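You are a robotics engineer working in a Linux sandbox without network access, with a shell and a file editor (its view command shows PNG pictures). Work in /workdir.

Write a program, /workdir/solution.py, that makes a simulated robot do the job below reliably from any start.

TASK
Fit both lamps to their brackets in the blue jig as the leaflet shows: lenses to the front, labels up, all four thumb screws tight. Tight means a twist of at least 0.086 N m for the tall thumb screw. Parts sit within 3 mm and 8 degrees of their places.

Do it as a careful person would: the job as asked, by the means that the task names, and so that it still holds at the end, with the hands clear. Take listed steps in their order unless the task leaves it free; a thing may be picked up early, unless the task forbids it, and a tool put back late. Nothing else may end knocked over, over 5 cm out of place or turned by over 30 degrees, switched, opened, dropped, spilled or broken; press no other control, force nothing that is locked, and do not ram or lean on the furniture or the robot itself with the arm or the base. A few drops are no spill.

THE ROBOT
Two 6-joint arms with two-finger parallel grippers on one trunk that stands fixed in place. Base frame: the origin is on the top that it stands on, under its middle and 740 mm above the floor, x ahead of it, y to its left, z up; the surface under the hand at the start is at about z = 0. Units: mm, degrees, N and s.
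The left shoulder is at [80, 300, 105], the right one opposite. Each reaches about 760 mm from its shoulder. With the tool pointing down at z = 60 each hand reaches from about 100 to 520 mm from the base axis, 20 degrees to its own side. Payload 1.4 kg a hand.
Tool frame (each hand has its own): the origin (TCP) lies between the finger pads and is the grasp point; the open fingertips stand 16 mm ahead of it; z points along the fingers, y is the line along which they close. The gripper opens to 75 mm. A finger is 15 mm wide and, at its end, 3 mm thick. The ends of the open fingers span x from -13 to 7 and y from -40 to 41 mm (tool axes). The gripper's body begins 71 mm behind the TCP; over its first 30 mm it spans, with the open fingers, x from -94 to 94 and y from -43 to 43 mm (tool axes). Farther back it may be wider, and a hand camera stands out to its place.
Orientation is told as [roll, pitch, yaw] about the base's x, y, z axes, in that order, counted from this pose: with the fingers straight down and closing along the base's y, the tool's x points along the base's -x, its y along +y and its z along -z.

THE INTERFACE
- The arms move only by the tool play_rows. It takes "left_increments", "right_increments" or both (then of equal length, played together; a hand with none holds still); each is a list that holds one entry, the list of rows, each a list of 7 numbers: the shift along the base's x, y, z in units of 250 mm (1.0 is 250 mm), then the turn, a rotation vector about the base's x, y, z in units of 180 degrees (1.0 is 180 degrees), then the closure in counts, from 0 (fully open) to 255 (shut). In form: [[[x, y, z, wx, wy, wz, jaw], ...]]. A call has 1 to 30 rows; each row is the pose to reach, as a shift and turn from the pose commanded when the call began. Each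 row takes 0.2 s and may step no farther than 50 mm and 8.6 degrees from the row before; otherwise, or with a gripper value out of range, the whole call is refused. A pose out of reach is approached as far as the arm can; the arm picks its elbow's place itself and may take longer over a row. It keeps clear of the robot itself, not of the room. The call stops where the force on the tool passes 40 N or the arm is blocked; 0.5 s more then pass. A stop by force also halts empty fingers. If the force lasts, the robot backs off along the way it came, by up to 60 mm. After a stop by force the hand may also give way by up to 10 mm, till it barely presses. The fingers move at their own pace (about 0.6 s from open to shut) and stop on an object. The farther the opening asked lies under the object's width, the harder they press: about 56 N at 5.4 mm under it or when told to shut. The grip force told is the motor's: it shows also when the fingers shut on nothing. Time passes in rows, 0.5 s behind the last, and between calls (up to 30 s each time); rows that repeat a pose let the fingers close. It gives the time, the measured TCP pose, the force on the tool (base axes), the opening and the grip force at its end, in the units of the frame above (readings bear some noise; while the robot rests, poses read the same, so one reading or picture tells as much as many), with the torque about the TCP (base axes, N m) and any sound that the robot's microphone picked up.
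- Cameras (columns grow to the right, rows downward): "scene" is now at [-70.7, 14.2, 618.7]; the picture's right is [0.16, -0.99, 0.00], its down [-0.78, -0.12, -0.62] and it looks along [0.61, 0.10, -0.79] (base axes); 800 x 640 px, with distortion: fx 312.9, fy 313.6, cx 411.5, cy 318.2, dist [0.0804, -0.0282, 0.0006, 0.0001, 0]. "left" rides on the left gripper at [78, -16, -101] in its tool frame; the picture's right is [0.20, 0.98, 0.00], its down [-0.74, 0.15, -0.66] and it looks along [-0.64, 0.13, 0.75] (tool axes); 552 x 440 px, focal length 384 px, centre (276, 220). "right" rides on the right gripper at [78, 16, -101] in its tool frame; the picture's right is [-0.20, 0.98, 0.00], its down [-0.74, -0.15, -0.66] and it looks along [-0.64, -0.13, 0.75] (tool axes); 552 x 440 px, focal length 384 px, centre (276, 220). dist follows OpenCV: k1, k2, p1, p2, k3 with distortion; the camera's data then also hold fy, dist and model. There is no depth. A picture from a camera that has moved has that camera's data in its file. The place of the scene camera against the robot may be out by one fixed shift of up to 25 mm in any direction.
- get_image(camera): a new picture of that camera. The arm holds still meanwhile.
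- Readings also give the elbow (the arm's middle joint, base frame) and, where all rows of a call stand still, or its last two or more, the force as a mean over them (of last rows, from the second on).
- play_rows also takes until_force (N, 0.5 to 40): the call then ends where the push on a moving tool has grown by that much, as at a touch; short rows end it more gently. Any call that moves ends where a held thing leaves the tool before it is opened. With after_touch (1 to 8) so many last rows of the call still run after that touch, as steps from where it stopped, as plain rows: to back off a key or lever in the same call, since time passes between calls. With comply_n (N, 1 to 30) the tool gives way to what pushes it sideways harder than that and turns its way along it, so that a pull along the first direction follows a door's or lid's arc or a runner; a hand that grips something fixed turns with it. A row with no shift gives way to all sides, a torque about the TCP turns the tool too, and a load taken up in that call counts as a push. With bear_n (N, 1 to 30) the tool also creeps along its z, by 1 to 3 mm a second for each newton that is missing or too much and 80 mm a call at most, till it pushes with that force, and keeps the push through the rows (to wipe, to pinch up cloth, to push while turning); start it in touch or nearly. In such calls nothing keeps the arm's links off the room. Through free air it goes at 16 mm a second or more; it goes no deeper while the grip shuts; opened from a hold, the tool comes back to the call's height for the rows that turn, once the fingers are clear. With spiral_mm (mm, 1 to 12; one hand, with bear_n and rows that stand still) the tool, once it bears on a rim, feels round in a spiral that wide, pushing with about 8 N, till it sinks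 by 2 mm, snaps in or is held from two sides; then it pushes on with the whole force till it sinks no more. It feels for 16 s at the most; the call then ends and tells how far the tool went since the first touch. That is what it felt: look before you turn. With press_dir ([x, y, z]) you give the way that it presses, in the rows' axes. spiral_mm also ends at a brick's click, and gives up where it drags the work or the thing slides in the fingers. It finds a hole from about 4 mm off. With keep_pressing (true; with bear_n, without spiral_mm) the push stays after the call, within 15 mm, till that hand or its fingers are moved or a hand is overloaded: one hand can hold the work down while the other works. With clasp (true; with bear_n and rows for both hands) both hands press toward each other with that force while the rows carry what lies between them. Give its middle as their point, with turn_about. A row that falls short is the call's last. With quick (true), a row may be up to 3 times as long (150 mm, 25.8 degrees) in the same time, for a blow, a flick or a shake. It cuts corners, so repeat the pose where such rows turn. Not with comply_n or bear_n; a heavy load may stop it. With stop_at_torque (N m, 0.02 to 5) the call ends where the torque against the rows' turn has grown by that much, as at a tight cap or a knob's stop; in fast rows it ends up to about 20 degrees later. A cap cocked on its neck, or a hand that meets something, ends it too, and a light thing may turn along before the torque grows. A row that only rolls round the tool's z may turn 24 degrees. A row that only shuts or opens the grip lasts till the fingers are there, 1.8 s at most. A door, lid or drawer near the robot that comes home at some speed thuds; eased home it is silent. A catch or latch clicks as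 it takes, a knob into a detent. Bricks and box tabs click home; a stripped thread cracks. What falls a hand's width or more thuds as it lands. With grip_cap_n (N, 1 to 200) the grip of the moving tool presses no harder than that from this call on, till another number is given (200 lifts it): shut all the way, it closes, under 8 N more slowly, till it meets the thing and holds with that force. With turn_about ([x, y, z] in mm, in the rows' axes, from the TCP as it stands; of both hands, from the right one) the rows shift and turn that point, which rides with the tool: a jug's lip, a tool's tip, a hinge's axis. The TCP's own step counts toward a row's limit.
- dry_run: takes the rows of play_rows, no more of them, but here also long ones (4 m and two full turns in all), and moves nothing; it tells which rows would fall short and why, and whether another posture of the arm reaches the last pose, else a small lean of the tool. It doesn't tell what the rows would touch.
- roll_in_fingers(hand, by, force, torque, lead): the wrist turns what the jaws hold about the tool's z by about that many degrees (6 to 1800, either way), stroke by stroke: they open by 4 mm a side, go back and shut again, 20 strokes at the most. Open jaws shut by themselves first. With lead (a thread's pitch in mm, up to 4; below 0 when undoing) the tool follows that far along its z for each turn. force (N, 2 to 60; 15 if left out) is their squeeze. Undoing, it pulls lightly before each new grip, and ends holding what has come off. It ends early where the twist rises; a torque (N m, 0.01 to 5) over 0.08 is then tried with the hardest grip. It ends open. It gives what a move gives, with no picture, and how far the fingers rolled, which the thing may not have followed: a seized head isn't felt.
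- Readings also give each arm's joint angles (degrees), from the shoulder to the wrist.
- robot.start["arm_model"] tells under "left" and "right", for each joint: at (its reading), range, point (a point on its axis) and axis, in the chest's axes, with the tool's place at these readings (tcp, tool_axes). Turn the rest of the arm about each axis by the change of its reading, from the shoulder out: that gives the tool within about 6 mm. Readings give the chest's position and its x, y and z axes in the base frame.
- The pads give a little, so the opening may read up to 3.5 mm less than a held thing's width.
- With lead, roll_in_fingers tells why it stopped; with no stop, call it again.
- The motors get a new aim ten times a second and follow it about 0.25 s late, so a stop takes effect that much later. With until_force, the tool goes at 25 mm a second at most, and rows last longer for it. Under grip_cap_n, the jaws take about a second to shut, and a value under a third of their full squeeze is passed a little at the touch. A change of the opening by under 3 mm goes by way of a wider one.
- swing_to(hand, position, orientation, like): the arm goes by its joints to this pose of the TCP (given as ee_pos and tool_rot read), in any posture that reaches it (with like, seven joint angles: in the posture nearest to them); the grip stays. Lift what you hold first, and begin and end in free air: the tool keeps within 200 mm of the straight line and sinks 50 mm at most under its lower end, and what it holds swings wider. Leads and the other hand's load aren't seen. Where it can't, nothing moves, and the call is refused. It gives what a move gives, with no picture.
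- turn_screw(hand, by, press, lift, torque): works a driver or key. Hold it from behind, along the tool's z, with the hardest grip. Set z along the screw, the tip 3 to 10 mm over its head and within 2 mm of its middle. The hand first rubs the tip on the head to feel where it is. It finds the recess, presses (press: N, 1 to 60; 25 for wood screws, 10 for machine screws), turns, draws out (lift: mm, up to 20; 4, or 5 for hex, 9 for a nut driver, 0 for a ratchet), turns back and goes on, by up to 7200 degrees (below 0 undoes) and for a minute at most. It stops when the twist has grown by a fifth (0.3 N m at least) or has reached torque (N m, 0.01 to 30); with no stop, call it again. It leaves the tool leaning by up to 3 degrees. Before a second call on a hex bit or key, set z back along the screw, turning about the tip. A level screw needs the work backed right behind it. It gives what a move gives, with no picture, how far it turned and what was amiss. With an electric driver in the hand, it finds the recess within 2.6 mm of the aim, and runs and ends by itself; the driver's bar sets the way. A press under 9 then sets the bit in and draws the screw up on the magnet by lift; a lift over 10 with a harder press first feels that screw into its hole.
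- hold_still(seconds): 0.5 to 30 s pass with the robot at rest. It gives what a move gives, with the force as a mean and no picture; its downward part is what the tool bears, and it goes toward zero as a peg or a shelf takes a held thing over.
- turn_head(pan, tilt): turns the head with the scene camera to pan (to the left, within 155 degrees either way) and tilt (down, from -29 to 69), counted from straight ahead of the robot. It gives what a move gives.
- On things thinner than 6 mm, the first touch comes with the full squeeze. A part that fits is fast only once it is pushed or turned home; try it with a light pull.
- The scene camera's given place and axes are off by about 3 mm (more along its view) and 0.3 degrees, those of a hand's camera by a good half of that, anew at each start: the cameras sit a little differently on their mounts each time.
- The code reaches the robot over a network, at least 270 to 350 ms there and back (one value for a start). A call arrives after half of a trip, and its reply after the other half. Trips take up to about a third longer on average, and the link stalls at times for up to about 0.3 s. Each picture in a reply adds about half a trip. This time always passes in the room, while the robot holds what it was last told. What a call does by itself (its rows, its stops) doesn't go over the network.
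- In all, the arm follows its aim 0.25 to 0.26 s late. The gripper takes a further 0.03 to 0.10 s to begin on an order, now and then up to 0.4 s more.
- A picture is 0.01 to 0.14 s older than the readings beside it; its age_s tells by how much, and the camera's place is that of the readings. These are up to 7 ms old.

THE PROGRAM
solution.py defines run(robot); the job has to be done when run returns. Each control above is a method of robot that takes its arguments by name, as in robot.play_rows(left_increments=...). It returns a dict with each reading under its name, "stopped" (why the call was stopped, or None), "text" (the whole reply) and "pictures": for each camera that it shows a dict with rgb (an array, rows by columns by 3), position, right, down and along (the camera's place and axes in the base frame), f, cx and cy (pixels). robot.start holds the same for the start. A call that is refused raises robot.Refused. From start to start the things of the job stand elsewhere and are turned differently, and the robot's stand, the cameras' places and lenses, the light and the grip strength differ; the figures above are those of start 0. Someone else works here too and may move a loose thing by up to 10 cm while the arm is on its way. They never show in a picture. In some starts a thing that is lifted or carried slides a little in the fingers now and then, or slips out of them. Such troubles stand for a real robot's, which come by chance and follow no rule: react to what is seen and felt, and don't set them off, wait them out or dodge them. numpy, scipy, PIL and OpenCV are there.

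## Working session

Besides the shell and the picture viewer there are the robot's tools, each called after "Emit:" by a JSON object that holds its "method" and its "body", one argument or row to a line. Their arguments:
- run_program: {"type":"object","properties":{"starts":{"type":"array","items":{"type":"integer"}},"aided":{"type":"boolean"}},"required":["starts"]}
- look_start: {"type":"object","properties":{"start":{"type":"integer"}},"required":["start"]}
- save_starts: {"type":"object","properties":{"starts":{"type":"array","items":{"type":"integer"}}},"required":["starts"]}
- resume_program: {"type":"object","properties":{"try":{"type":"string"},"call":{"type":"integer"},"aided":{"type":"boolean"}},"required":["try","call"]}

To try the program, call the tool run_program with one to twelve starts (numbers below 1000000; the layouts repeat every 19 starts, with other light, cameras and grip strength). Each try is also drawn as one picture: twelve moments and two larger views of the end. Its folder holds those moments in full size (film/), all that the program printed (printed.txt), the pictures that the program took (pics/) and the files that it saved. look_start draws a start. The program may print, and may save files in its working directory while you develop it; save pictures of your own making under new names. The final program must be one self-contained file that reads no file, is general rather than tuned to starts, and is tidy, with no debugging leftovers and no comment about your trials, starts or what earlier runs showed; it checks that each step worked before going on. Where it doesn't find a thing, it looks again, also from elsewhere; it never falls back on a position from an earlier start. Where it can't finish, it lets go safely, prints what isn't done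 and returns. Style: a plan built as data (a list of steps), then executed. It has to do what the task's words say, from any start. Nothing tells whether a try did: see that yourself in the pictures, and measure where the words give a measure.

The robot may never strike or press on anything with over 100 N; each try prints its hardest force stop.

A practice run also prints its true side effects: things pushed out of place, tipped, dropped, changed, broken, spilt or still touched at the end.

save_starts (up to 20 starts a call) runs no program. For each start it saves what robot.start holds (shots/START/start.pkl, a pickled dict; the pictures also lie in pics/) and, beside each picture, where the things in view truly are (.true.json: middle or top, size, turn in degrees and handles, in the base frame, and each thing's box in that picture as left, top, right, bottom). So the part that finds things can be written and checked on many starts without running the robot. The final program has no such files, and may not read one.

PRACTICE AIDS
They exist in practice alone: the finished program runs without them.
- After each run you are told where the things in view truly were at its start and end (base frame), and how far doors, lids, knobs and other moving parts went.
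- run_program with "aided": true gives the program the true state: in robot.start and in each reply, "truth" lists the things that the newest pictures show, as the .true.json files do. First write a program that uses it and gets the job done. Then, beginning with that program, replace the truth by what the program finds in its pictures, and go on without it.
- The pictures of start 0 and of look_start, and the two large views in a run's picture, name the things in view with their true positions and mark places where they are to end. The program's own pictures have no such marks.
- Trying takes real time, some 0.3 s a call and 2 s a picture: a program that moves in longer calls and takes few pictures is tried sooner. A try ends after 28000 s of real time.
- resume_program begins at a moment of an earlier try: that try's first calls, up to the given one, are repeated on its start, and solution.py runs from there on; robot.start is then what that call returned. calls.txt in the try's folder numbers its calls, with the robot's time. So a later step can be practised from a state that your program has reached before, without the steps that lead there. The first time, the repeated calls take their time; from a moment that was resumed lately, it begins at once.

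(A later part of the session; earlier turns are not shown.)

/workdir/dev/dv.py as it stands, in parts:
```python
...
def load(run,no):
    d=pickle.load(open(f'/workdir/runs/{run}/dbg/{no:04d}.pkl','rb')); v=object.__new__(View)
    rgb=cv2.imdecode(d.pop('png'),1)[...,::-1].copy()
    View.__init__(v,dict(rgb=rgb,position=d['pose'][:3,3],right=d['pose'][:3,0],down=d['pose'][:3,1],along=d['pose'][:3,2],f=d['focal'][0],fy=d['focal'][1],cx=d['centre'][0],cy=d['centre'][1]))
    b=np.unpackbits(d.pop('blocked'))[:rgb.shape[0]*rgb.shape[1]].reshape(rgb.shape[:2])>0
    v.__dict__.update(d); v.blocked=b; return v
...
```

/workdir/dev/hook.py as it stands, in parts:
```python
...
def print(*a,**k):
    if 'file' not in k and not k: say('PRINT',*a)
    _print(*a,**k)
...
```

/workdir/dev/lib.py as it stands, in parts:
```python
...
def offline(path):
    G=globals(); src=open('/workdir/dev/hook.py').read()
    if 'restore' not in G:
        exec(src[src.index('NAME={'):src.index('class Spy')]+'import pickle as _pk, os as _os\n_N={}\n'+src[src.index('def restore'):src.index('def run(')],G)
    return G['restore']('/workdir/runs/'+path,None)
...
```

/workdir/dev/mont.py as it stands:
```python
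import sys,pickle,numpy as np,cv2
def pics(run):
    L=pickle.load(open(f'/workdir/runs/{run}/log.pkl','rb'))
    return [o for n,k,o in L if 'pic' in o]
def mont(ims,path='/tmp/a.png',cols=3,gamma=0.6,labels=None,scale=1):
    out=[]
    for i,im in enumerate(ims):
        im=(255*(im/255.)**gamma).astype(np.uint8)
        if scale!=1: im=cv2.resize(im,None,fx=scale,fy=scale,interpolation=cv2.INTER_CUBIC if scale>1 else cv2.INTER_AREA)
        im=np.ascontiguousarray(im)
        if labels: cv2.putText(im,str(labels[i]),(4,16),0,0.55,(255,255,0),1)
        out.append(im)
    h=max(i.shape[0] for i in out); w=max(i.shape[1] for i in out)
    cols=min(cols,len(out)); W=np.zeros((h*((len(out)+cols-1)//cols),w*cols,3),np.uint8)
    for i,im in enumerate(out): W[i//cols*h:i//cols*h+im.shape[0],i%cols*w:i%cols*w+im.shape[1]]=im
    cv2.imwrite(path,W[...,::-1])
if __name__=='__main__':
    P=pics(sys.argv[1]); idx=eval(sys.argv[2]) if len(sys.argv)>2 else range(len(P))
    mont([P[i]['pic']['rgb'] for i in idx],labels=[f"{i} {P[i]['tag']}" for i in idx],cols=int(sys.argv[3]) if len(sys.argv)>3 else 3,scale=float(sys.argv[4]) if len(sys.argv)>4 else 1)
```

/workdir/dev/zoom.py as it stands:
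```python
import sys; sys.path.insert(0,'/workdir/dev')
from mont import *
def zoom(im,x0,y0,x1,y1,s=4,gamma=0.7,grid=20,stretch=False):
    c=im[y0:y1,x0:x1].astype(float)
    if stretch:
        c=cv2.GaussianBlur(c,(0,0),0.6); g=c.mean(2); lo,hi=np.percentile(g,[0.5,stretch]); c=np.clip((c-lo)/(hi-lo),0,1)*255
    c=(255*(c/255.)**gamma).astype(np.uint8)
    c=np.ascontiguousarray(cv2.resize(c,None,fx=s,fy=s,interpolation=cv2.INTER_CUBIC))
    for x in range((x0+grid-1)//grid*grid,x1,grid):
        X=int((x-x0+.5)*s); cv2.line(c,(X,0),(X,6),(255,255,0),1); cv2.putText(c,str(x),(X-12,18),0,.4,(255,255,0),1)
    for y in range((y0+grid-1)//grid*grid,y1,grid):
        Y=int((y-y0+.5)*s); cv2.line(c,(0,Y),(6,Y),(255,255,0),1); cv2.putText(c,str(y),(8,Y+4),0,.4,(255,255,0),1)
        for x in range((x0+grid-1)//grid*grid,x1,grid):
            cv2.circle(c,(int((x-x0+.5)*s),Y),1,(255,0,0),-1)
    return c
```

```bash
cd /workdir; cat src/b_vision.py src/e_find.py; cat dev/hook.py dev/full.py
```

```text
# ---------------------------------------------------------------- fitting solid models to pictures

def box(x0, x1, y0, y1, z0, z1):
    return np.array([[x, y, z] for x in (x0, x1) for y in (y0, y1) for z in (z0, z1)], float)


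def flat(outline, axis, at):
    return np.insert(np.array(outline, float), axis, at, 1)


def prism(outline, axis, low, high):
    return np.vstack([flat(outline, axis, low), flat(outline, axis, high)])


def circle(radius, corners=24):
    angle = np.arange(corners) * 2 * np.pi / corners
    return radius * np.column_stack([np.cos(angle), np.sin(angle)])


def oblong(a, b):
    return np.array([[a, b], [-a, b], [-a, -b], [a, -b]], float)


def rounded(a, b, radius):
    arc = circle(radius, 16)
    return np.vstack([np.roll(arc, -4 * k, 0)[:5] + corner for k, corner in enumerate(oblong(a - radius, b - radius))])


def dotted(solid, spacing):
    """Points about spacing apart all over the faces of a box."""
    low, high = solid.min(0), solid.max(0)
    axes = [np.linspace(a, b, int((b - a) / spacing) + 2) for a, b in zip(low, high)]
    points = np.stack(np.meshgrid(*axes), -1).reshape(-1, 3)
    return points[((points == low) | (points == high)).any(1)]


def both_sides(*solids):
    return [solid * [1, side, 1] for side in (1, -1) for solid in solids]


class Shape:
    """Convex solids of one tone ("blue" or "dark"), and bright marks given as (outline, normal)."""

    def __init__(self, tone, solids, marks=()):
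        self.tone, self.solids, self.marks, self.planes = tone, solids, marks, []
        self.corners = np.vstack(solids + [outline for outline, _ in marks])
        edges, first = [], 0
        for solid in solids:
            hull = ConvexHull(solid)
            normals = hull.equations[:, :3]
            self.planes.append(np.unique(hull.equations.round(5), axis=0))
            for i, (triangle, neighbours) in enumerate(zip(hull.simplices, hull.neighbors)):
                for k, j in enumerate(neighbours):
                    if j > i and normals[i] @ normals[j] < 0.9999:
                        edges.append(np.r_[np.delete(triangle, k) + first, 0, normals[i], normals[j]])
            first += len(solid)
        for outline, normal in marks:
            for i in range(len(outline)):
                inward = unit(outline.mean(0) - (outline[i] + outline[i - 1]) / 2)
                edges.append(np.r_[first + i, first + (i - 1) % len(outline), 1, normal, inward])
            first += len(outline)
        edges = np.array(edges)
        self.ends, self.is_mark = edges[:, :2].astype(int), edges[:, 2] > 0
        self.face_a, self.face_b = edges[:, 3:6], edges[:, 6:]

    def hides(self, eye, points):
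        """Which points lie behind one of the solids, seen from the eye."""
        ways, hidden = unit(eye - points), np.zeros(len(points), bool)
        for planes in self.planes:
            rate = ways @ planes[:, :3].T
            cut = -(points @ planes[:, :3].T + planes[:, 3] + 0.05) / np.where(np.abs(rate) < 1e-9, 1e-9, rate)
            enter = np.maximum(np.where(rate < 0, cut, -1e9).max(1), 0)
            leave = np.minimum(np.where(rate >= 0, cut, 1e9).min(1), norm(eye - points, axis=1))
            hidden |= leave - enter > 0.4
        return hidden

    def edge_points(self, eye, spacing):
        """Visible points on edges: edge numbers, places along them, and which of them lie on a solid's rim."""
        a, b = self.corners[self.ends.T]
        front_a, front_b = ((eye - a) * self.face_a).sum(1) > 0, ((eye - a) * self.face_b).sum(1) > 0
        rim = (front_a != front_b) & ~self.is_mark
        crease = front_a & ((self.face_a * self.face_b).sum(1) < 0.85) & (self.tone == "blue")
        facing = (unit(eye - a) * self.face_a).sum(1) > 0.3
        chosen = np.flatnonzero(np.where(self.is_mark, facing, rim | crease))
        counts = np.maximum(1, np.round(norm(b - a, axis=1)[chosen] / spacing)).astype(int)
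        edge = np.repeat(chosen, counts)
        along = np.concatenate([(np.arange(n) + 0.5) / n for n in counts])[:, None]
        seen = self.is_mark[edge] | ~self.hides(eye, a[edge] + along * (b - a)[edge])
        return edge[seen], along[seen], rim[edge[seen]]


class View:
    """A picture as a pinhole camera would take it, with the camera's reported pose."""

    def __init__(self, picture):
        self.rgb = picture["rgb"]
        self.pose = frame(picture["position"], picture["right"], picture["down"], picture["along"])
        self.focal = np.array([picture["f"], picture.get("fy", picture["f"])], float)
        self.centre = np.array([picture["cx"], picture["cy"]], float)
        if picture.get("dist") is not None:
            matrix = np.array([[self.focal[0], 0, self.centre[0]], [0, self.focal[1], self.centre[1]], [0, 0, 1]])
            self.rgb = cv2.undistort(self.rgb, matrix, np.array(picture["dist"], float))
        self.smooth = cv2.GaussianBlur(self.rgb.astype(np.float32), (0, 0), 0.8)
        red, green, blue = np.moveaxis(self.smooth, 2, 0)
        self.blueness = (blue - (red + green) / 2) / (red + green + blue + 30)
        self.brightness = np.log(self.smooth.mean(2) + 25)
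        self.blocked = np.zeros(self.rgb.shape[:2], bool)

    def pixels(self, points):
        return points[..., :2] / np.maximum(points[..., 2:], 1.0) * self.focal + self.centre

    def rays(self, pixels):
        pixels = np.asarray(pixels, float)
        return unit(np.concatenate([(pixels - self.centre) / self.focal, np.ones(pixels.shape[:-1] + (1,))], -1))

    def cover(self, solids, pose, grow=0):
        """The pixels covered by solids at this pose in the camera's frame."""
        mask = np.zeros(self.rgb.shape[:2], np.uint8)
        for solid in solids:
            points = apply(pose, solid)
            points = points[points[:, 2] > 10]
            if len(points) > 2:
                outline = cv2.convexHull((np.clip(self.pixels(points), -3000, 3000) * 8).astype(np.int32))
                cv2.fillConvexPoly(mask, outline, 1, shift=3)
        return (cv2.dilate(mask, np.ones((2 * grow + 1,) * 2, np.uint8)) if grow else mask) > 0


def sample(image, pixels):
    pixels = pixels.astype(np.float32)
    return cv2.remap(image, pixels[..., 0], pixels[..., 1], cv2.INTER_LINEAR, borderMode=cv2.BORDER_REPLICATE)


class Edges:
    """A shape's edges as they should appear at a pose, and the picture's edges found across each of them."""

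    def __init__(self, view, shape, pose, reach, others=()):
        eye = inv(pose)[:3, 3]
        edge, along, rim = shape.edge_points(eye, min(max(norm(eye), 100), 400) / 100)
        a, b = shape.corners[shape.ends[edge].T]
        points, mark = a + along * (b - a), shape.is_mark[edge]
        across = unit(np.cross(b - a, eye - points))
        bright_side = shape.face_b[edge] + shape.face_a[edge] * ~mark[:, None]
        across *= np.sign((across * bright_side).sum(1, keepdims=True))
        pixels = view.pixels(apply(pose, points))
        tangent = unit(view.pixels(apply(pose, points + 0.01 * unit(b - a))) - pixels)
        normal = tangent[:, ::-1] * [1, -1]
        normal *= np.sign(((view.pixels(apply(pose, points + 0.01 * across)) - pixels) * normal).sum(1, keepdims=True))
        size = np.array(view.rgb.shape[1::-1])
        inside = (apply(pose, points)[:, 2] > 10) & (pixels > 3).all(1) & (pixels < size - 4).all(1)
        at, beside = (np.clip(p, 0, size - 1).round().astype(int) for p in (pixels, pixels + 2.5 * normal))
        outline = rim & ~view.cover(shape.solids, pose)[beside[:, 1], beside[:, 0]]
        use = inside & ~view.blocked[at[:, 1], at[:, 0]] & (outline | mark | (shape.tone == "blue"))
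        for other, where in others:
            to_other = inv(where) @ pose
            use[use] = ~other.hides(apply(to_other, eye), apply(to_other, points[use] + across[use]))
            if other.tone == "dark" == shape.tone:
                use &= mark | ~view.cover(other.solids, where)[beside[:, 1], beside[:, 0]]
        self.view, self.edge, self.along = view, edge[use], along[use]
        self.points, self.pixels, self.normal = points[use], pixels[use], normal[use]
        self.signed = (outline | mark)[use]
        if use.any():
            self._search(shape.tone, reach)

    def _search(self, tone, reach):
        steps = np.arange(-np.ceil(reach) - 2, np.ceil(reach) + 2.1, 0.5)
        line = self.pixels[:, None] + self.normal[:, None] * steps[:, None]
        colour, level = sample(self.view.smooth, line), sample(self.view.brightness, line)
        slope = norm(colour[:, 2:] - colour[:, :-2], axis=2)
        before, here, after = slope[:, 1:-3], slope[:, 2:-2], slope[:, 3:-1]
        peak = (here >= before) & (here > after)
        self.offsets = steps[3:-3] + 0.25 * peak * (before - after) / np.minimum(before - 2 * here + after, -1e-6)
        if tone == "blue":
            blue = sample(self.view.blueness, line)
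            contrast = (blue[:, :-6] - blue[:, 6:]) / 0.12
            contrast = np.where(self.signed[:, None], contrast, here / 12 * (blue[:, 3:-3] > 0.12))
        else:
            contrast = (level[:, 6:] - level[:, :-6]) / 0.25
        self.strength = peak * np.clip(contrast, 0, 1) ** 2

    def match(self, pose, width):
        """Each point's distance from its edge in pixels, its weight, and the distance's slopes by a nudge."""
        points = apply(pose, self.points)
        moved = ((self.view.pixels(points) - self.pixels) * self.normal).sum(1)
        errors = moved[:, None] - self.offsets
        belief = self.strength * np.exp(-0.5 * (errors / width) ** 2)
        total = belief.sum(1)
        rate = self.normal * self.view.focal / points[:, 2:]
        rate = np.column_stack([rate, -(rate * points[:, :2]).sum(1) / points[:, 2]])
        slopes = np.column_stack([rate, np.radians(np.cross(points - pose[:3, 3], rate))])
        return (belief * errors).sum(1) / (total + 1e-9), total / (total + 0.15), slopes


class Fit:
    """A shape's pose in the camera's frame, drawn from a guess onto the picture's edges.

    doubt is the guess's covariance; reach is how many pixels it may be off; others are (shape, pose) in the way.
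    """

    def __init__(self, view, shape, guess, doubt, reach=8.0, others=()):
        self.pose, self.support, self.share, self.information = guess, 0.0, 0.0, np.zeros((6, 6))
        prior, width = inv(doubt), reach / 1.5
        for last in [False] * int(np.ceil(np.log(width / 0.8) / np.log(1.5)) + 1) + [True]:
            edges = Edges(view, shape, self.pose, 2.5 * width + 1, others)
            if len(edges.points) < 10:
                self.support = self.share = 0.0
                return
            for _ in range(5):
                errors, weights, slopes = edges.match(self.pose, width)
                trust = weights / (4 * width ** 2)
                self.information = slopes.T @ (slopes * trust[:, None])
                pull = slopes.T @ (errors * trust) + prior @ gap(self.pose, guess)
                self.pose = nudged(self.pose, -np.linalg.solve(self.information + prior, pull))
            if last:
                self.support = weights[edges.signed].sum() / 0.87
                self.share = self.support / max(edges.signed.sum(), 1)
            width = max(width / 1.5, 0.8)


def spread(mm, degrees, axes=np.eye(4)):
    """The covariance of a pose from its likely shifts and turns along the given axes."""
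    both = np.kron(np.eye(2), axes[:3, :3])
    return both @ np.diag(np.r_[np.ones(3) * mm, np.ones(3) * degrees] ** 2) @ both.T


def slide(view, shape, pose, likeness, reach):
    """Swing a pose about the camera till the shape covers what looks most like it."""
    mask = view.cover(shape.solids, pose)[::2, ::2]
    if not mask.any():
        return pose
    r = int(reach) // 2
    score = cv2.copyMakeBorder((likeness * ~view.blocked)[::2, ::2].astype(np.float32), r, r, r, r, cv2.BORDER_CONSTANT)
    score = cv2.matchTemplate(score, mask.astype(np.float32), cv2.TM_CCORR)
    move = (np.array(np.unravel_index(score.argmax(), score.shape))[::-1] - r) * 2
    middle = np.argwhere(mask).mean(0)[::-1] * 2
    return turn(np.degrees(np.cross(view.rays(middle), view.rays(middle + move)))) @ pose


# ---------------------------------------------------------------- finding things that stand on the table

def darkness(view):
    """From 0 to 1, how much each pixel looks like a black part rather than the mat or the jig."""
    red, green, blue = np.moveaxis(view.smooth, 2, 0)
    level = view.smooth.mean(2)
    mat = (green > 1.08 * red) & (green > 1.03 * blue) & ~view.blocked
    ground = np.percentile(level[mat] if mat.sum() > 3000 else level[~view.blocked], 65)
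    return np.clip((0.6 - level / ground) / 0.22, 0, 1) * (view.blueness < 0.12)


def blueness(view):
    return np.clip((view.blueness - 0.11) / 0.1, 0, 1)


def paleness(view):
    """1 where a pixel looks like paper, the wall or the screws' holder rather than the mat."""
    red, green, _ = np.moveaxis(view.smooth, 2, 0)
    mat = (green > 1.15 * red) & ~view.blocked
    ground = np.median(red[mat]) if mat.any() else 60.0
    return ((red > 1.35 * ground) & (red > 0.88 * green)).astype(np.float32)


def on_level(view, pixels, height):
    """Where the rays through pixels meet a level plane."""
    rays, eye = view.rays(pixels) @ view.pose[:3, :3].T, view.pose[:3, 3]
    return eye + rays * (height - eye[2]) / np.minimum(rays[..., 2:], -1e-3)


def search(view, shape, likeness, stances, where):
    """Poses at which the shape's outline matches the picture, as (score, pose), the best first.

    stances are the poses to try, less their place on the table; where tells which places may be tried.
    """
    size = norm(np.ptp(shape.corners, axis=0))
    middle = (shape.corners.min(0) + shape.corners.max(0)) / 2
    height, to_camera = apply(stances[0], middle)[2], inv(view.pose)
    seeds = on_level(view, np.argwhere((likeness > 0.5) & ~view.blocked)[:, ::-1], height)
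    seeds = seeds[where(seeds) & (norm(seeds - view.pose[:3, 3], axis=1) < 1100)]
    cells, which = np.unique((seeds[:, :2] // (size / 3)), axis=0, return_inverse=True)
    found = []
    for members in (seeds[which.ravel() == k] for k in range(len(cells))):
        seed = members.mean(0)
        centre = apply(to_camera, seed)
        scale = view.focal[0] / centre[2]
        if len(members) < 0.004 * (size * scale) ** 2:
            continue
        zoom = 40 / (size * scale)
        corner = view.pixels(centre) - 40 / zoom
        warp = np.column_stack([np.eye(2), -corner]) * zoom
        patch, known = (cv2.warpAffine(cv2.blur(image.astype(np.float32), (int(1 / zoom) | 1,) * 2), warp, (80, 80))
                        for image in (likeness * ~view.blocked, ~view.blocked))
        patch += 0.4 * (1 - known)
        for stance in stances:
            pose = shift(seed - apply(stance, middle)) @ stance
            stencil = outline_stencil(view, shape, to_camera @ pose, corner + 12 / zoom, zoom)
            scores = cv2.matchTemplate(patch, stencil, cv2.TM_CCORR)
            move = np.array(np.unravel_index(scores.argmax(), scores.shape))[::-1] - 12
            pose = shift(on_level(view, view.pixels(centre) + move / zoom, height) - seed) @ pose
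            found.append((float(scores.max()), pose))
    return sorted((entry for entry in found if where(entry[1][None, :3, 3])[0]), key=lambda entry: -entry[0])


def outline_stencil(view, shape, pose, corner, zoom):
    """Weights that add up to 1 inside the shape's outline and to -1 in a band around it."""
    def drawn(solids):
        mask = np.zeros((112, 112), np.uint8)
        for solid in solids:
            points = np.clip((view.pixels(apply(pose, solid)) - corner) * zoom * 2 + 0.5, -999, 999)
            cv2.fillConvexPoly(mask, cv2.convexHull((points * 8).astype(np.int32)), 1, shift=3)
        return cv2.resize(mask.astype(np.float32), (56, 56), interpolation=cv2.INTER_AREA)

    eye = inv(pose)[:3, 3]
    whole = drawn(shape.solids)
    marks = drawn([outline for outline, normal in shape.marks if (eye - outline[0]) @ normal > 0])
    band = cv2.dilate(whole, cv2.getStructuringElement(cv2.MORPH_ELLIPSE, (9, 9))) - whole + 0.3 * marks
    inside = whole - marks
    return inside / max(inside.sum(), 1) - band / max(band.sum(), 1)


def apart(found, distance, least):
    """The best of the poses that lie near one another."""
    kept = []
    for score, pose in found:
        if score >= least and all(norm(pose[:2, 3] - other[:2, 3]) > distance for _, other in kept):
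            kept.append((score, pose))
    return kept


def upright(height, headings):
    return [shift(0, 0, height) @ turn(Z, angle) for angle in headings]



# ======== dev hooks
import pickle as _pk, os as _os, time as _time, traceback as _tb
np.set_printoptions(precision=2,suppress=True,linewidth=200)
_N={'call':0,'pic':0,'t':0}; _VIEWS=[]
NAME={id(JIG):'JIG',id(NEST):'NEST',id(BRACKET):'BRACKET',id(LAMP):'LAMP',id(SCREW):'SCREW'}
class Spy:
    def __init__(s,r): _N['robot']=s; s.r=r; s.start=r.start; s.Refused=r.Refused; s.verbose=False
    def __getattr__(s,n):
        f=getattr(s.r,n)
        def g(**k):
            o=f(**k); _N['call']+=1
            if 't' in o: _N['t']=o['t']
            if _N['t']>_N.get('cap',2600): raise RuntimeError('time cap')
            if o.get('pictures') and o.get('truth'): _N['truth']=o['truth']
            if o.get('stopped'): say(f"STOPPED {n}: {o['stopped']}")
            extra={a:b for a,b in o.items() if not a.startswith(('left_','right_','chest','head','right joints','left joints')) and a not in('stops so far','stopped','text','t','pictures','taken','truth')}
            if extra: say('  NOTE',n,extra)
            return o
        return g
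_LOG=open('log.txt','w')
def say(*a): print(f"[{_N['call']} {_N['t']:.0f}s]",*a,flush=True,file=_LOG)
def tell(*a): say(*a); print(f"[{_N['call']} {_N['t']:.0f}s]",*a,flush=True)
_vi=View.__init__
def _vinit(s,p):
    _vi(s,p); s.no=_N['call']; s.items=[]; _VIEWS.append(s)
    while len(_VIEWS)>1: _flush(_VIEWS.pop(0))
View.__init__=_vinit
def _flush(v):
    _os.makedirs('dbg',exist_ok=True)
    d={k:x for k,x in v.__dict__.items() if k not in('smooth','blueness','brightness','rgb','blocked')}
    d['png']=cv2.imencode('.jpg',v.rgb[...,::-1],[1,96,cv2.IMWRITE_JPEG_SAMPLING_FACTOR,cv2.IMWRITE_JPEG_SAMPLING_FACTOR_444])[1]; d['blocked']=np.packbits(v.blocked)
    _pk.dump(d,open(f'dbg/{v.no:04d}.pkl','wb'))
_fi=Fit.__init__
def _finit(s,view,shape,guess,doubt,reach=8.0,others=()):
    _fi(s,view,shape,guess,doubt,reach,others)
    view.items.append(dict(name=NAME.get(id(shape),'?'),pose=s.pose,guess=guess,share=s.share,support=s.support,doubt=doubt,reach=reach,others=[(NAME.get(id(a)),b) for a,b in others]))
Fit.__init__=_finit
_sight=Cell.sight
def _s(s,view,shape,pose,*a,**k):
    f=_sight(s,view,shape,pose,*a,**k); say('  sight',NAME.get(id(shape)),f'share {f.share:.2f} n {f.support:.0f} at',f.place[:3,3],'moved',gap(f.place,pose)); return f
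Cell.sight=_s
_settle=Arm.settle
def _st(s,goal,*a,**k):
    c=_N['call']; m=_settle(s,goal,*a,**k); say('  settle',s.hand,f"{_N['call']-c} calls",gap(s.pose,goal),'bias',s.bias); return m
Arm.settle=_st
_play=Arm.play
def _pl(s,path,*a,**k):
    try: return _play(s,path,*a,**k)
    finally: say('    play',s.hand[0],len(path),'at',s.pose[:3,3],'q-cmd',s.joints-path[-1]+s.bias,'open',s.opening,s.reply[s.hand+'_gripper_force'],'F',s.reply[s.hand+'_wrist_force'])
Arm.play=_pl
_ease=Arm.ease
def _ea(s,*g,**k):
    o=_ease(s,*g,**k); say('  ease',s.hand,gap(s.pose,g[-1]),k.get('push','')); return o
Arm.ease=_ea
_look=Arm.look
def _lk(s):
    v=_look(s); v.hand=s.hand; v.tool=s.pose; v.mount=s.mount; v.opening=s.opening; return v
Arm.look=_lk
def things(cell):
    for t in cell.things: say('   ',NAME[id(t.shape)],t.pose[:3,3],f'head {heading(t.pose):.0f} lean {lean(t.pose):.0f}',t.fitted,round(getattr(t,'score',0),2))
class _P(_pk.Pickler):
    def persistent_id(s,o):
        if isinstance(o,Spy): return 'robot'
        if isinstance(o,Shape): return NAME[id(o)]
        if isinstance(o,type) and o.__name__ in('Cell','Arm','Chain','Thing'): return o.__name__
def checkpoint(cell,tag=''):
    _os.makedirs('ck',exist_ok=True)
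    for a in cell.arms.values(): a.reply={k:v for k,v in a.reply.items() if k!='pictures'}
    def enc(o):
        if isinstance(o,(Cell,Arm,Chain,Thing,Screwing)):
            if id(o) not in memo: memo[id(o)]=d={'__cls':type(o).__name__}; d.update({k:enc(v) for k,v in o.__dict__.items()})
            return memo[id(o)]
        if isinstance(o,Spy): return ('__ref','robot')
        if isinstance(o,Shape): return ('__ref',NAME[id(o)])
        if isinstance(o,list): return [enc(v) for v in o]
        if isinstance(o,dict): return {k:enc(v) for k,v in o.items()}
        return o
    memo={}; _pk.dump(enc(cell),open(f"ck/{_N['call']:04d}.pkl",'wb')); say('checkpoint',tag)
def restore(path,robot):
    memo={}; G=globals()
    def dec(o):
        if isinstance(o,dict) and '__cls' in o:
            if id(o) not in memo:
                memo[id(o)]=n=object.__new__(G[o['__cls']]); n.__dict__.update({k:dec(v) for k,v in o.items() if k!='__cls'})
            return memo[id(o)]
        if isinstance(o,tuple) and len(o)==2 and isinstance(o[0],str) and o[0]=='__ref': return robot if o[1]=='robot' else G[o[1]]
        if isinstance(o,list): return [dec(v) for v in o]
        if isinstance(o,dict): return {k:dec(v) for k,v in o.items()}
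        return o
    _N['call']=int(_os.path.basename(path)[:4])
    return dec(_pk.load(open(path,'rb')))
_run=run
def run(robot):
    try: main(Spy(robot))
    except Exception: tell(_tb.format_exc()[-700:])
    finally:
        for v in _VIEWS: _flush(v)

def truth(robot,tag='',near=(300,20),cam='right'):
    o=robot.get_image(camera=cam); T=o.get('truth') or []
    if isinstance(T,dict): T=T.get('things',T)
    say('      TRUE',tag,[(t['name'].split()[-1],t['centre'],t['yaw'],t['tilt'],{k:v for k,v in t.items() if k not in('name','centre','yaw','tilt','size','box','foot_top_z')}) for t in T if abs(t['centre'][0]-near[0])<50 and abs(t['centre'][1]-near[1])<90])
    return o

_AIDED=[None]
def near_truth(cam,at,r=75,names=('screw','bracket','lamp')):
    "aided only: the true things near a point"
    robot=_N['robot']
    if 'truth' not in robot.start and not _AIDED[0]: return ''
    T=robot.get_image(camera=cam).get('truth') or []
    return [(t['name'].split()[-1],[float(c) for c in t['centre']],t['yaw'],t['tilt']) for t in T if t['name'].split()[-1] in names and norm(np.array(t['centre'][:2])-at[:2])<r]
def _wrap(name,after):
    G=globals(); f=G[name]
    def g(*a,**k):
        say('>',name)
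        o=f(*a,**k); after(o,*a,**k); return o
    G[name]=g
_wrap('lower_into',lambda o,cell,arm,n,x:say('LOWERED',o,x,gap(arm.pose@arm.load.pose,seat_of(arm.load.shape,cell.nest(n,arm))),near_truth(arm.hand,cell.nest(n)[:3,3])))
_wrap('take',lambda o,cell,arm,th,g:say('TAKEN',gap(th.pose,inv(g)),arm.opening))
_wrap('pick_screw',lambda o,cell,arm,th:say('PICKED',th.pose[:3,3],arm.opening,arm.reply[arm.hand+'_gripper_force'],(arm.pose@th.pose)[:3,3],near_truth(arm.hand,arm.pose[:3,3],25)))
_wrap('stand_screw',lambda o,cell,arm:say('STOOD',cell.things[-1].pose[:3,3],near_truth(arm.hand,arm.pose[:3,3],40)))
_wrap('grip_lamp',lambda o,cell,arm,n:say('GRIPPED',arm.pose[:3,3]-cell.nest(n)[:3,3],arm.opening,arm.reply[arm.hand+'_wrist_force'],near_truth(arm.hand,cell.nest(n)[:3,3])))
_wrap('press_lamp',lambda o,cell,arm,n:say('HELD',arm.pose[:3,3]-cell.nest(n)[:3,3],arm.reply[arm.hand+'_wrist_force']))
def _sv(o,cell,*a):
    things(cell); say('TRUTH',[(t['name'].split()[-1],[int(c) for c in t['centre']],t['yaw'],t['tilt']) for t in _N.get('truth',[]) if 'leaflet' not in t['name']])
_wrap('survey',_sv)
_fd=Arm.feel_down
def _fdn(s,goal,tip):
    o=_fd(s,goal,tip); say('  FELT',(o-goal)[2,3].round(1)); return o
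Arm.feel_down=_fdn
_stt=Screwing.try_thread
def _sth(s,aside):
    o=_stt(s,aside); say('THREAD',o,aside,s.place(),near_truth(s.arm.hand,s.cell.nest(s.number)[:3,3])); return o
Screwing.try_thread=_sth
_sk=Screwing.stroke
def _stk(s):
    out=s.out()
    try: _sk(s)
    finally:
        a=s.arm; h=s.cell.other(a); s.count=getattr(s,'count',0)+1
        say('STROKE',a.hand[0],s.number,f'{s.turned:.0f} out {out:.1f}',s.place(),f'spin {heading(inv(s.seat)@a.pose@s.in_hand):.0f}',f'twist {s.twist():.3f}',a.opening,'lag',a.command-a.joints,'helper',h.pose[:3,3]-s.cell.nest(s.number)[:3,3],'hT',h.reply[h.hand+'_ft_torque'],near_truth(a.hand,s.cell.nest(s.number)[:3,3]) if s.count%5==0 else '')
Screwing.stroke=_stk
_print=print
def play_plan(cell,first=0,last=99):
    for k,entry in enumerate(PLAN):
        if first<=k<=last:
            say('=====',k,entry[0]); 
            if not carry_out(cell,*entry): tell('GAVE UP',k); return
            checkpoint(cell,f'after step {k}')
    tell('DONE')
def print(*a,**k):
    if 'file' not in k and not k: say('PRINT',*a)
    _print(*a,**k)
def resume(robot,*paths):
    "the checkpoint that matches robot.start"
    def d(p):
        c=restore('/workdir/runs/'+p,robot); t=max(a.reply['t'] for a in c.arms.values())
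        return abs(t-robot.start['t'])+0.01*norm(np.array(c.left.reply['left_ee_pos'])-robot.start['left_ee_pos'])
    p=min(paths,key=d); cell=restore('/workdir/runs/'+p,robot); say('resumed',p); _AIDED[0]=True
    return cell
def main(robot):
    global ATTEMPTS; ATTEMPTS=3
    play_plan(Cell(robot))
```

```bash
cd /workdir; cat dev/ed.py; cat dev/mock.py | head -80; cat dev/s_settle.py; grep -n "PRINT" runs/032_start58/log.txt | head; ls runs/032_start58 | head -20
```

```text
def sub(f,a,b,n=1):
    s=open(f).read(); assert s.count(a)>=1,(f,a)
    if n==1: assert s.count(a)==1,(f,a,s.count(a))
    open(f,'w').write(s.replace(a,b))
def between(f,a,b,new):
    s=open(f).read(); i=s.index(a); j=s.index(b,i) if b else len(s); open(f,'w').write(s[:i]+new+s[j:])
# kinematic mock: smoke test of the whole plan without vision
from t_reach import *
class Mock:
    class Refused(Exception): pass
    def __init__(s,start):
        s.start=start; s.state={k:v for k,v in start.items() if k!='pictures'}; s.calls=0; s.rows=0
        s.ch={h:Chain(start,h) for h in SIDE}
        s.P={h:tool_pose(start[h+'_ee_pos'],start[h+'_tool_rot']) for h in SIDE}
        s.q={h:s.ch[h].solve(s.P[h],np.array(start[h+'_joint angles'])[JOINTS])[0] for h in SIDE}
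        s.tq=0
    def reply(s,stopped=None):
        s.calls+=1; o=dict(s.state,stopped=stopped,text=stopped or '')
        for h,P in s.P.items():
            o[h+'_ee_pos']=list(P[:3,3]); o[h+'_tool_rot']=list(Rotation.from_matrix((P@inv(DOWN))[:3,:3]).as_euler('xyz',degrees=True)); o[h+'_joint angles']=list(np.insert(s.q[h],2,0))
        return o
    def play_rows(s,stop_at_torque=None,**k):
        (n,(rows,)),=k.items(); h=n.split('_')[0]; P0=last=s.P[h]; assert 1<=len(rows)<=30
        for r in rows:
            P=nudged(P0,np.array(r[:6])*np.repeat([250,180],3)); g=gap(P,last); assert norm(g[:3])<=50 and norm(g[3:])<=8.6,g; assert 0<=r[6]<=255
            last=P; s.q[h],miss=s.ch[h].solve(P,s.q[h]); s.rows+=1
            if miss>1: print('MISS',h,miss,s.q[h])
        s.P[h]=last; s.state[h+'_opening']=75*(1-r[6]/255) if r[6]<255 else 50
        if stop_at_torque:
            s.tq+=1
            if s.tq%20>15: return s.reply('stopped: torque; the commanded pose is now the measured one')
        return s.reply()
    def swing_to(s,**k): return s.reply()
    def hold_still(s,**k): return s.reply()
def mockcell(st,seated=False):
    cell=truecell(st,seated); m=Mock(cell.robot.start); cell.robot=m
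    for a in cell.arms.values(): a.robot=m; a.look=lambda:None
    return cell
class _F: share=1; support=99
def _sight(s,view,shape,pose,*a,**k): f=_F(); f.place=pose; return f
Cell.sight=_sight; seek=lambda cell,view,thing,*a:True; holds=lambda a,s:True; survey=lambda *a,**k:None
Screwing.place=lambda s:np.zeros(3); Screwing.twist=lambda s:0.3*(s.turned>1700)
import lib; COMPLIANCE*=0; SAG*=0; FRICTION*=0
for n in ('seek','holds','survey'): setattr(lib,n,globals()[n])
if __name__=='__main__':
  for st in eval(sys.argv[1]):
    cell=mockcell(st); t0=time.time(); clear_hands(cell)
    for title,step,args in PLAN[2:]:
        try: step(cell,*args)
        except Trouble as e: print(st,'TROUBLE',title,e); break
    print(st,'calls',cell.robot.calls,'rows',cell.robot.rows,f'{time.time()-t0:.0f}s',flush=True)
import glob,re,sys,numpy as np
np.set_printoptions(precision=2,suppress=True,linewidth=170)
A=[];big=[]
for f in sorted(glob.glob('/workdir/runs/%s_*/log.txt'%sys.argv[1])):
    L=open(f).read().split('\n'); M=[]
    for i,l in enumerate(L):
        m=re.search(r'settle (\w+) (\d+) calls \[([^\]]*)\] bias \[([^\]]*)\]',l)
        if m:
            v=np.array(m.group(3).split(),float); M.append(np.linalg.norm(v[:3]))
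            if M[-1]>3.2: big.append((f.split('/')[3],l[:130],re.search(r'at \[[^\]]*\] q-cmd \[[^\]]*\]',L[i-1]).group(0)))
    print(f.split('/')[3],len(M),np.percentile(M,[50,75,90,97,100]))
for b in big: print(*b)
142:[108 262s] PRINT Could not put a lamp into the rear bracket: the left hand did not get to where it was sent.
618:[447 1317s] PRINT Could not fit and tighten the rear lamp's right screw: the fingers lost the screw's head.
664:[480 1396s] PRINT Could not fit and tighten the rear lamp's right screw: the right hand was stopped in row 8 (right hand): the held thing left the tool; the commanded pose is now the measured one.
710:[511 1479s] PRINT Could not fit and tighten the rear lamp's right screw: the fingers lost the screw's head.
calls.txt
ck
dbg
film
film.png
log.txt
pics
printed.txt
solution.py
```

```bash
cd /workdir; cat dev/t_reach.py; cat dev/lib.py; sed -n 134,143p runs/032_start58/log.txt | cut -c1-220; cd dev; python - <<'E'
from lib import *
import glob
for f in sorted(glob.glob('/workdir/runs/032_*/ck'))[:12]:
    p=sorted(glob.glob(f+'/*'))[1]
    c=offline(p[len('/workdir/runs/'):]) if 0 else None
    import pickle
    d=pickle.load(open(p,'rb'))
    print(f[-8:-3],[ (a['told']['at']-a['chain']['at']).round(1) for a in d['arms'].values()])
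E
```

```text
from lib import *
import time
class R: pass
def truecell(s,seated=True):
    r=R(); r.start=pickle.load(open(f'/workdir/shots/{s}/start.pkl','rb')); cell=Cell(r)
    T=json.load(open(f'/workdir/shots/{s}/pics/000_scene.true.json'))
    find_jig(cell,View(r.start['pictures']['scene'])); jy=cell.jig[1,3]
    T=T['things'] if isinstance(T,dict) else T
    cell.jig=shift(299,jy,62); cell.backdrop[:]=299+200
    for t in T:
        c=np.array(t['centre'])
        if 'thumb' in t['name']:
            cell.things.append(Thing(SCREW,shift(c[0],c[1],20.5 if c[2]>12 else 12.5)))
            if c[2]>12: cell.sockets.append(c[:2])
        if not seated and 'bracket' in t['name']: cell.things.append(Thing(BRACKET,shift(c[0],c[1],0)@turn(Z,t['yaw']+90)))
        if not seated and 'spot' in t['name']:
            P=shift(c[0],c[1],33.3)@turn(Z,t['yaw']+90)@shift(-6,0,0); cell.things.append(Thing(LAMP,P))
    if seated:
        for n in (0,1):
            for sh in (BRACKET,LAMP): t=Thing(sh,seat_of(sh,cell.nest(n))); t.fitted=True; cell.things.append(t)
    return cell
if __name__=='__main__':
  for s in eval(sys.argv[1]):
    cell=truecell(s); t0=time.time()
    out=f'{s} jig {cell.jig[1,3]:.0f} '
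    for th in cell.loose(SCREW): out+=f"({th.pose[0,3]:.0f},{th.pose[1,3]:.0f}){'L' if can_take(cell,cell.left,th) else ''}{'R' if can_take(cell,cell.right,th) else ''} "
    try: m=meeting_place(cell); out+=f'meet {m.pose[:2,3]}'
    except Trouble as e: out+='NO MEET'
    for a in cell.arms.values():
        for n in (0,1):
            try: w=Screwing(cell,a,n); out+=f' {a.hand[0]}{n} {w.spins[-1]}..{w.spins[0]}'
            except Trouble: out+=f' {a.hand[0]}{n} NONE'
    print(out,f'{time.time()-t0:.0f}s',flush=True)
import sys,glob,pickle,json
sys.path.insert(0,'/workdir/dev')
from mont import mont,pics
from zoom import zoom
import numpy as np
np.set_printoptions(precision=2,suppress=True,linewidth=170)
for f in sorted(glob.glob('/workdir/src/[a-z]_*.py')): exec(compile(open(f).read(),f,'exec'))
def draw(v,items,s=2,crop=None,gamma=.6):
    x0,y0,x1,y1=crop or (0,0,*v.rgb.shape[1::-1])
    im=cv2.resize((255*(v.rgb[y0:y1,x0:x1]/255.)**gamma).astype(np.uint8),None,fx=s,fy=s,interpolation=cv2.INTER_CUBIC)
    for j,(sh,T) in enumerate(items):
        E=Edges(v,sh,T,2,[o for k,o in enumerate(items) if k!=j])
        for u in (E.pixels-[x0,y0]+.5)*s-.5: cv2.circle(im,(int(round(u[0])),int(round(u[1]))),1 if s>1 else 0,[(255,0,0),(255,255,0),(255,0,255),(0,255,255)][j%4],-1)
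    return im
def around(v,sh,T,pad=12,size=None):
    u=v.pixels(apply(T,sh.corners)); c=(u.min(0)+u.max(0))/2; r=size/2 if size else (u.max(0)-u.min(0)).max()/2+pad
    H,W=v.rgb.shape[:2]
    return int(max(c[0]-r,0)),int(max(c[1]-r,0)),int(min(c[0]+r,W)),int(min(c[1]+r,H))
def pp(par): return {k:round(float(x),2) for k,x in par.items()}
def bundle(obs,fn,par,free,widths,psig={},tied=None):
    "obs: list of dict(view,pose,guess,doubt,others)"
    par=dict(par); p0=dict(par); n=len(free)
    for w in widths:
        sh=fn(par); dV=[]
        for a in free:
            q=dict(par); q[a]+=.01; dV.append((fn(q,True)-sh.corners)/.01)
        H=np.diag([1/psig.get(a,1.5)**2 for a in free]); b=H@np.array([par[a]-p0[a] for a in free]); keep=[]
        for o in obs:
            E=Edges(o['view'],sh,o['pose'],2.5*w+1,o.get('others',()))
            if len(E.points)<10: o['share']=0; continue
            r,wt,J=E.match(o['pose'],w); o['share']=wt[E.signed].mean()/.87; o['n']=len(r); wt=wt/(w*w)*(o['share']>.35)
            G=J[:,:3]@o['pose'][:3,:3]; i,j=sh.ends[E.edge].T
            Jp=np.array([((d[i]*(1-E.along)+d[j]*E.along)*G).sum(1) for d in dV]).T
            P=inv(o['doubt']); A=inv(J.T@(J*wt[:,None])+P); B=Jp.T@(J*wt[:,None]); g=J.T@(wt*r)+P@gap(o['pose'],o['guess'])
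            H=H+Jp.T@(Jp*wt[:,None])-B@A@B.T; b=b+Jp.T@(wt*r)-B@A@g; keep.append((o,A,B,g))
        x=-np.linalg.solve(H,b)
        for a,d in zip(free,x): par[a]+=d
        for o,A,B,g in keep: o['pose']=nudged(o['pose'],-A@(g+B.T@x))
    print('sd',dict(zip(free,np.sqrt(np.diag(inv(H))).round(2).tolist())))
    return par
def shp(tone,solids,marks,raw): return np.vstack(solids+[m for m,_ in marks]) if raw else Shape(tone,solids,marks)
def offline(path):
    G=globals(); src=open('/workdir/dev/hook.py').read()
    if 'restore' not in G:
        exec(src[src.index('NAME={'):src.index('class Spy')]+'import pickle as _pk, os as _os\n_N={}\n'+src[src.index('def restore'):src.index('def run(')],G)
    return G['restore']('/workdir/runs/'+path,None)
def rawview(run,no,arm):
    from PIL import Image
    p=json.load(open(f'/workdir/runs/{run}/pics/{no:03d}_{arm.hand}.json')); p['rgb']=np.array(Image.open(f'/workdir/runs/{run}/pics/{no:03d}_{arm.hand}.png').convert('RGB'))
    class R:
        def get_image(s,camera): return {'pictures':{camera:p}}
    arm.robot=R(); return arm.look()
[103 250s]     play l 6 at [344.64 135.69 106.63] q-cmd [-0.11  1.13  1.59 -0.95 -0.12 -0.1 ] open 71.4 51.2 F [0.4, -0.5, -3.4]
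[104 250s]   sight LAMP share 0.87 n 318 at [350.51 135.03  78.23] moved [ 0.11 -0.35  0.13 -0.51 -0.59 -0.17]
[104 250s] TAKEN [-1.02 -0.33 -1.2   0.48 -0.64 -0.01] 71.4
[104 250s] > lower_into
[105 254s]     play l 13 at [415.01  16.9  190.76] q-cmd [-0.29  0.27  0.47 -0.58 -0.7  -0.67] open 71.4 50.9 F [-2.9, 2.7, -4.2]
[106 254s]   sight LAMP share 0.85 n 301 at [421.32  15.24 162.64] moved [-0.08  0.03  0.1   0.1  -0.07 -0.12]
[107 259s]     play l 13 at [423.26  10.03 177.01] q-cmd [-0.12  0.51  0.21 -2.9  -0.06  0.14] open 71.4 51.1 F [-1.3, 1.9, -3.3]
[108 262s]     play l 9 at [424.52   9.04 180.54] q-cmd [-0.17  0.2   0.05 -3.31 -0.2   0.04] open 71.4 50.9 F [0.3, 0.0, -2.5]
[108 262s] PRINT Could not put a lamp into the rear bracket: the left hand did not get to where it was sent.
[109 263s]     play r 1 at [ 243.79 -568.96  185.48] q-cmd [ 0.04 -0.25  0.11 -0.06  0.26  0.57] open 74.9 0.1 F [0.5, -0.4, 0.2]
art52 [array([ 1.3, -0.2,  0.3, -0. ,  1.3, -1.8]), array([-1.7,  0.4,  0.1,  3.1, -0.4,  5. ])]
art53 [array([-0.1,  0.1, -0.1,  0.7,  0.6,  1.9]), array([ 0.5,  0.4, -0. , -0.2,  1.2, -1.5])]
art54 [array([ 1.3,  0.2, -0.1, -0.8,  1.4, -0.8]), array([-0.9,  0.3,  0.4,  0.8, -0. , -1.1])]
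art55 [array([-0.1,  0. ,  0. ,  1.3, -0.1,  0.7]), array([-0.5,  1.4, -0.7,  2.9,  0.1, -3.3])]
art57 [array([ 0.3,  0.3,  0.3,  2.1,  2.1, -1.1]), array([0.5, 0.4, 0.5, 1.3, 0.5, 0.9])]
art58 [array([0.7, 0.3, 0.6, 3.6, 1.1, 0.5]), array([-1.2, -0.2,  0.8,  4.9, -1.2, -0.2])]
art59 [array([ 0.2,  0.4, -0.1,  1.4,  0.9, -3.1]), array([-1.2,  0.4,  0.2,  1.8, -1.8,  3.6])]
art60 [array([-4.4, -0.1,  0.9,  3. , -1.3, -1.1]), array([ 3.6,  0.4, -0.7, -5. ,  0.3, -1.9])]
art61 [array([-0.3, -0.2,  0.4,  0.8, -0.4,  1.8]), array([-0.6,  0.1,  0.6,  1.3, -0.9, -1.6])]
art63 [array([ 1.3,  0.2, -0.2, -0.9,  2. ,  0.9]), array([-0.3,  0.7, -0.1,  1.1,  1.1, -1.3])]
art66 [array([1.4, 0.1, 0.4, 2.5, 1.8, 3.3]), array([-0.7,  0.2,  1.1,  3.4,  0.3, -3.6])]
art69 [array([-2.6,  0.2, -0.2, -0.2, -2.5,  2.2]), array([ 1.6,  0.1, -0.3, -3.9,  1.5, -1.4])]
```

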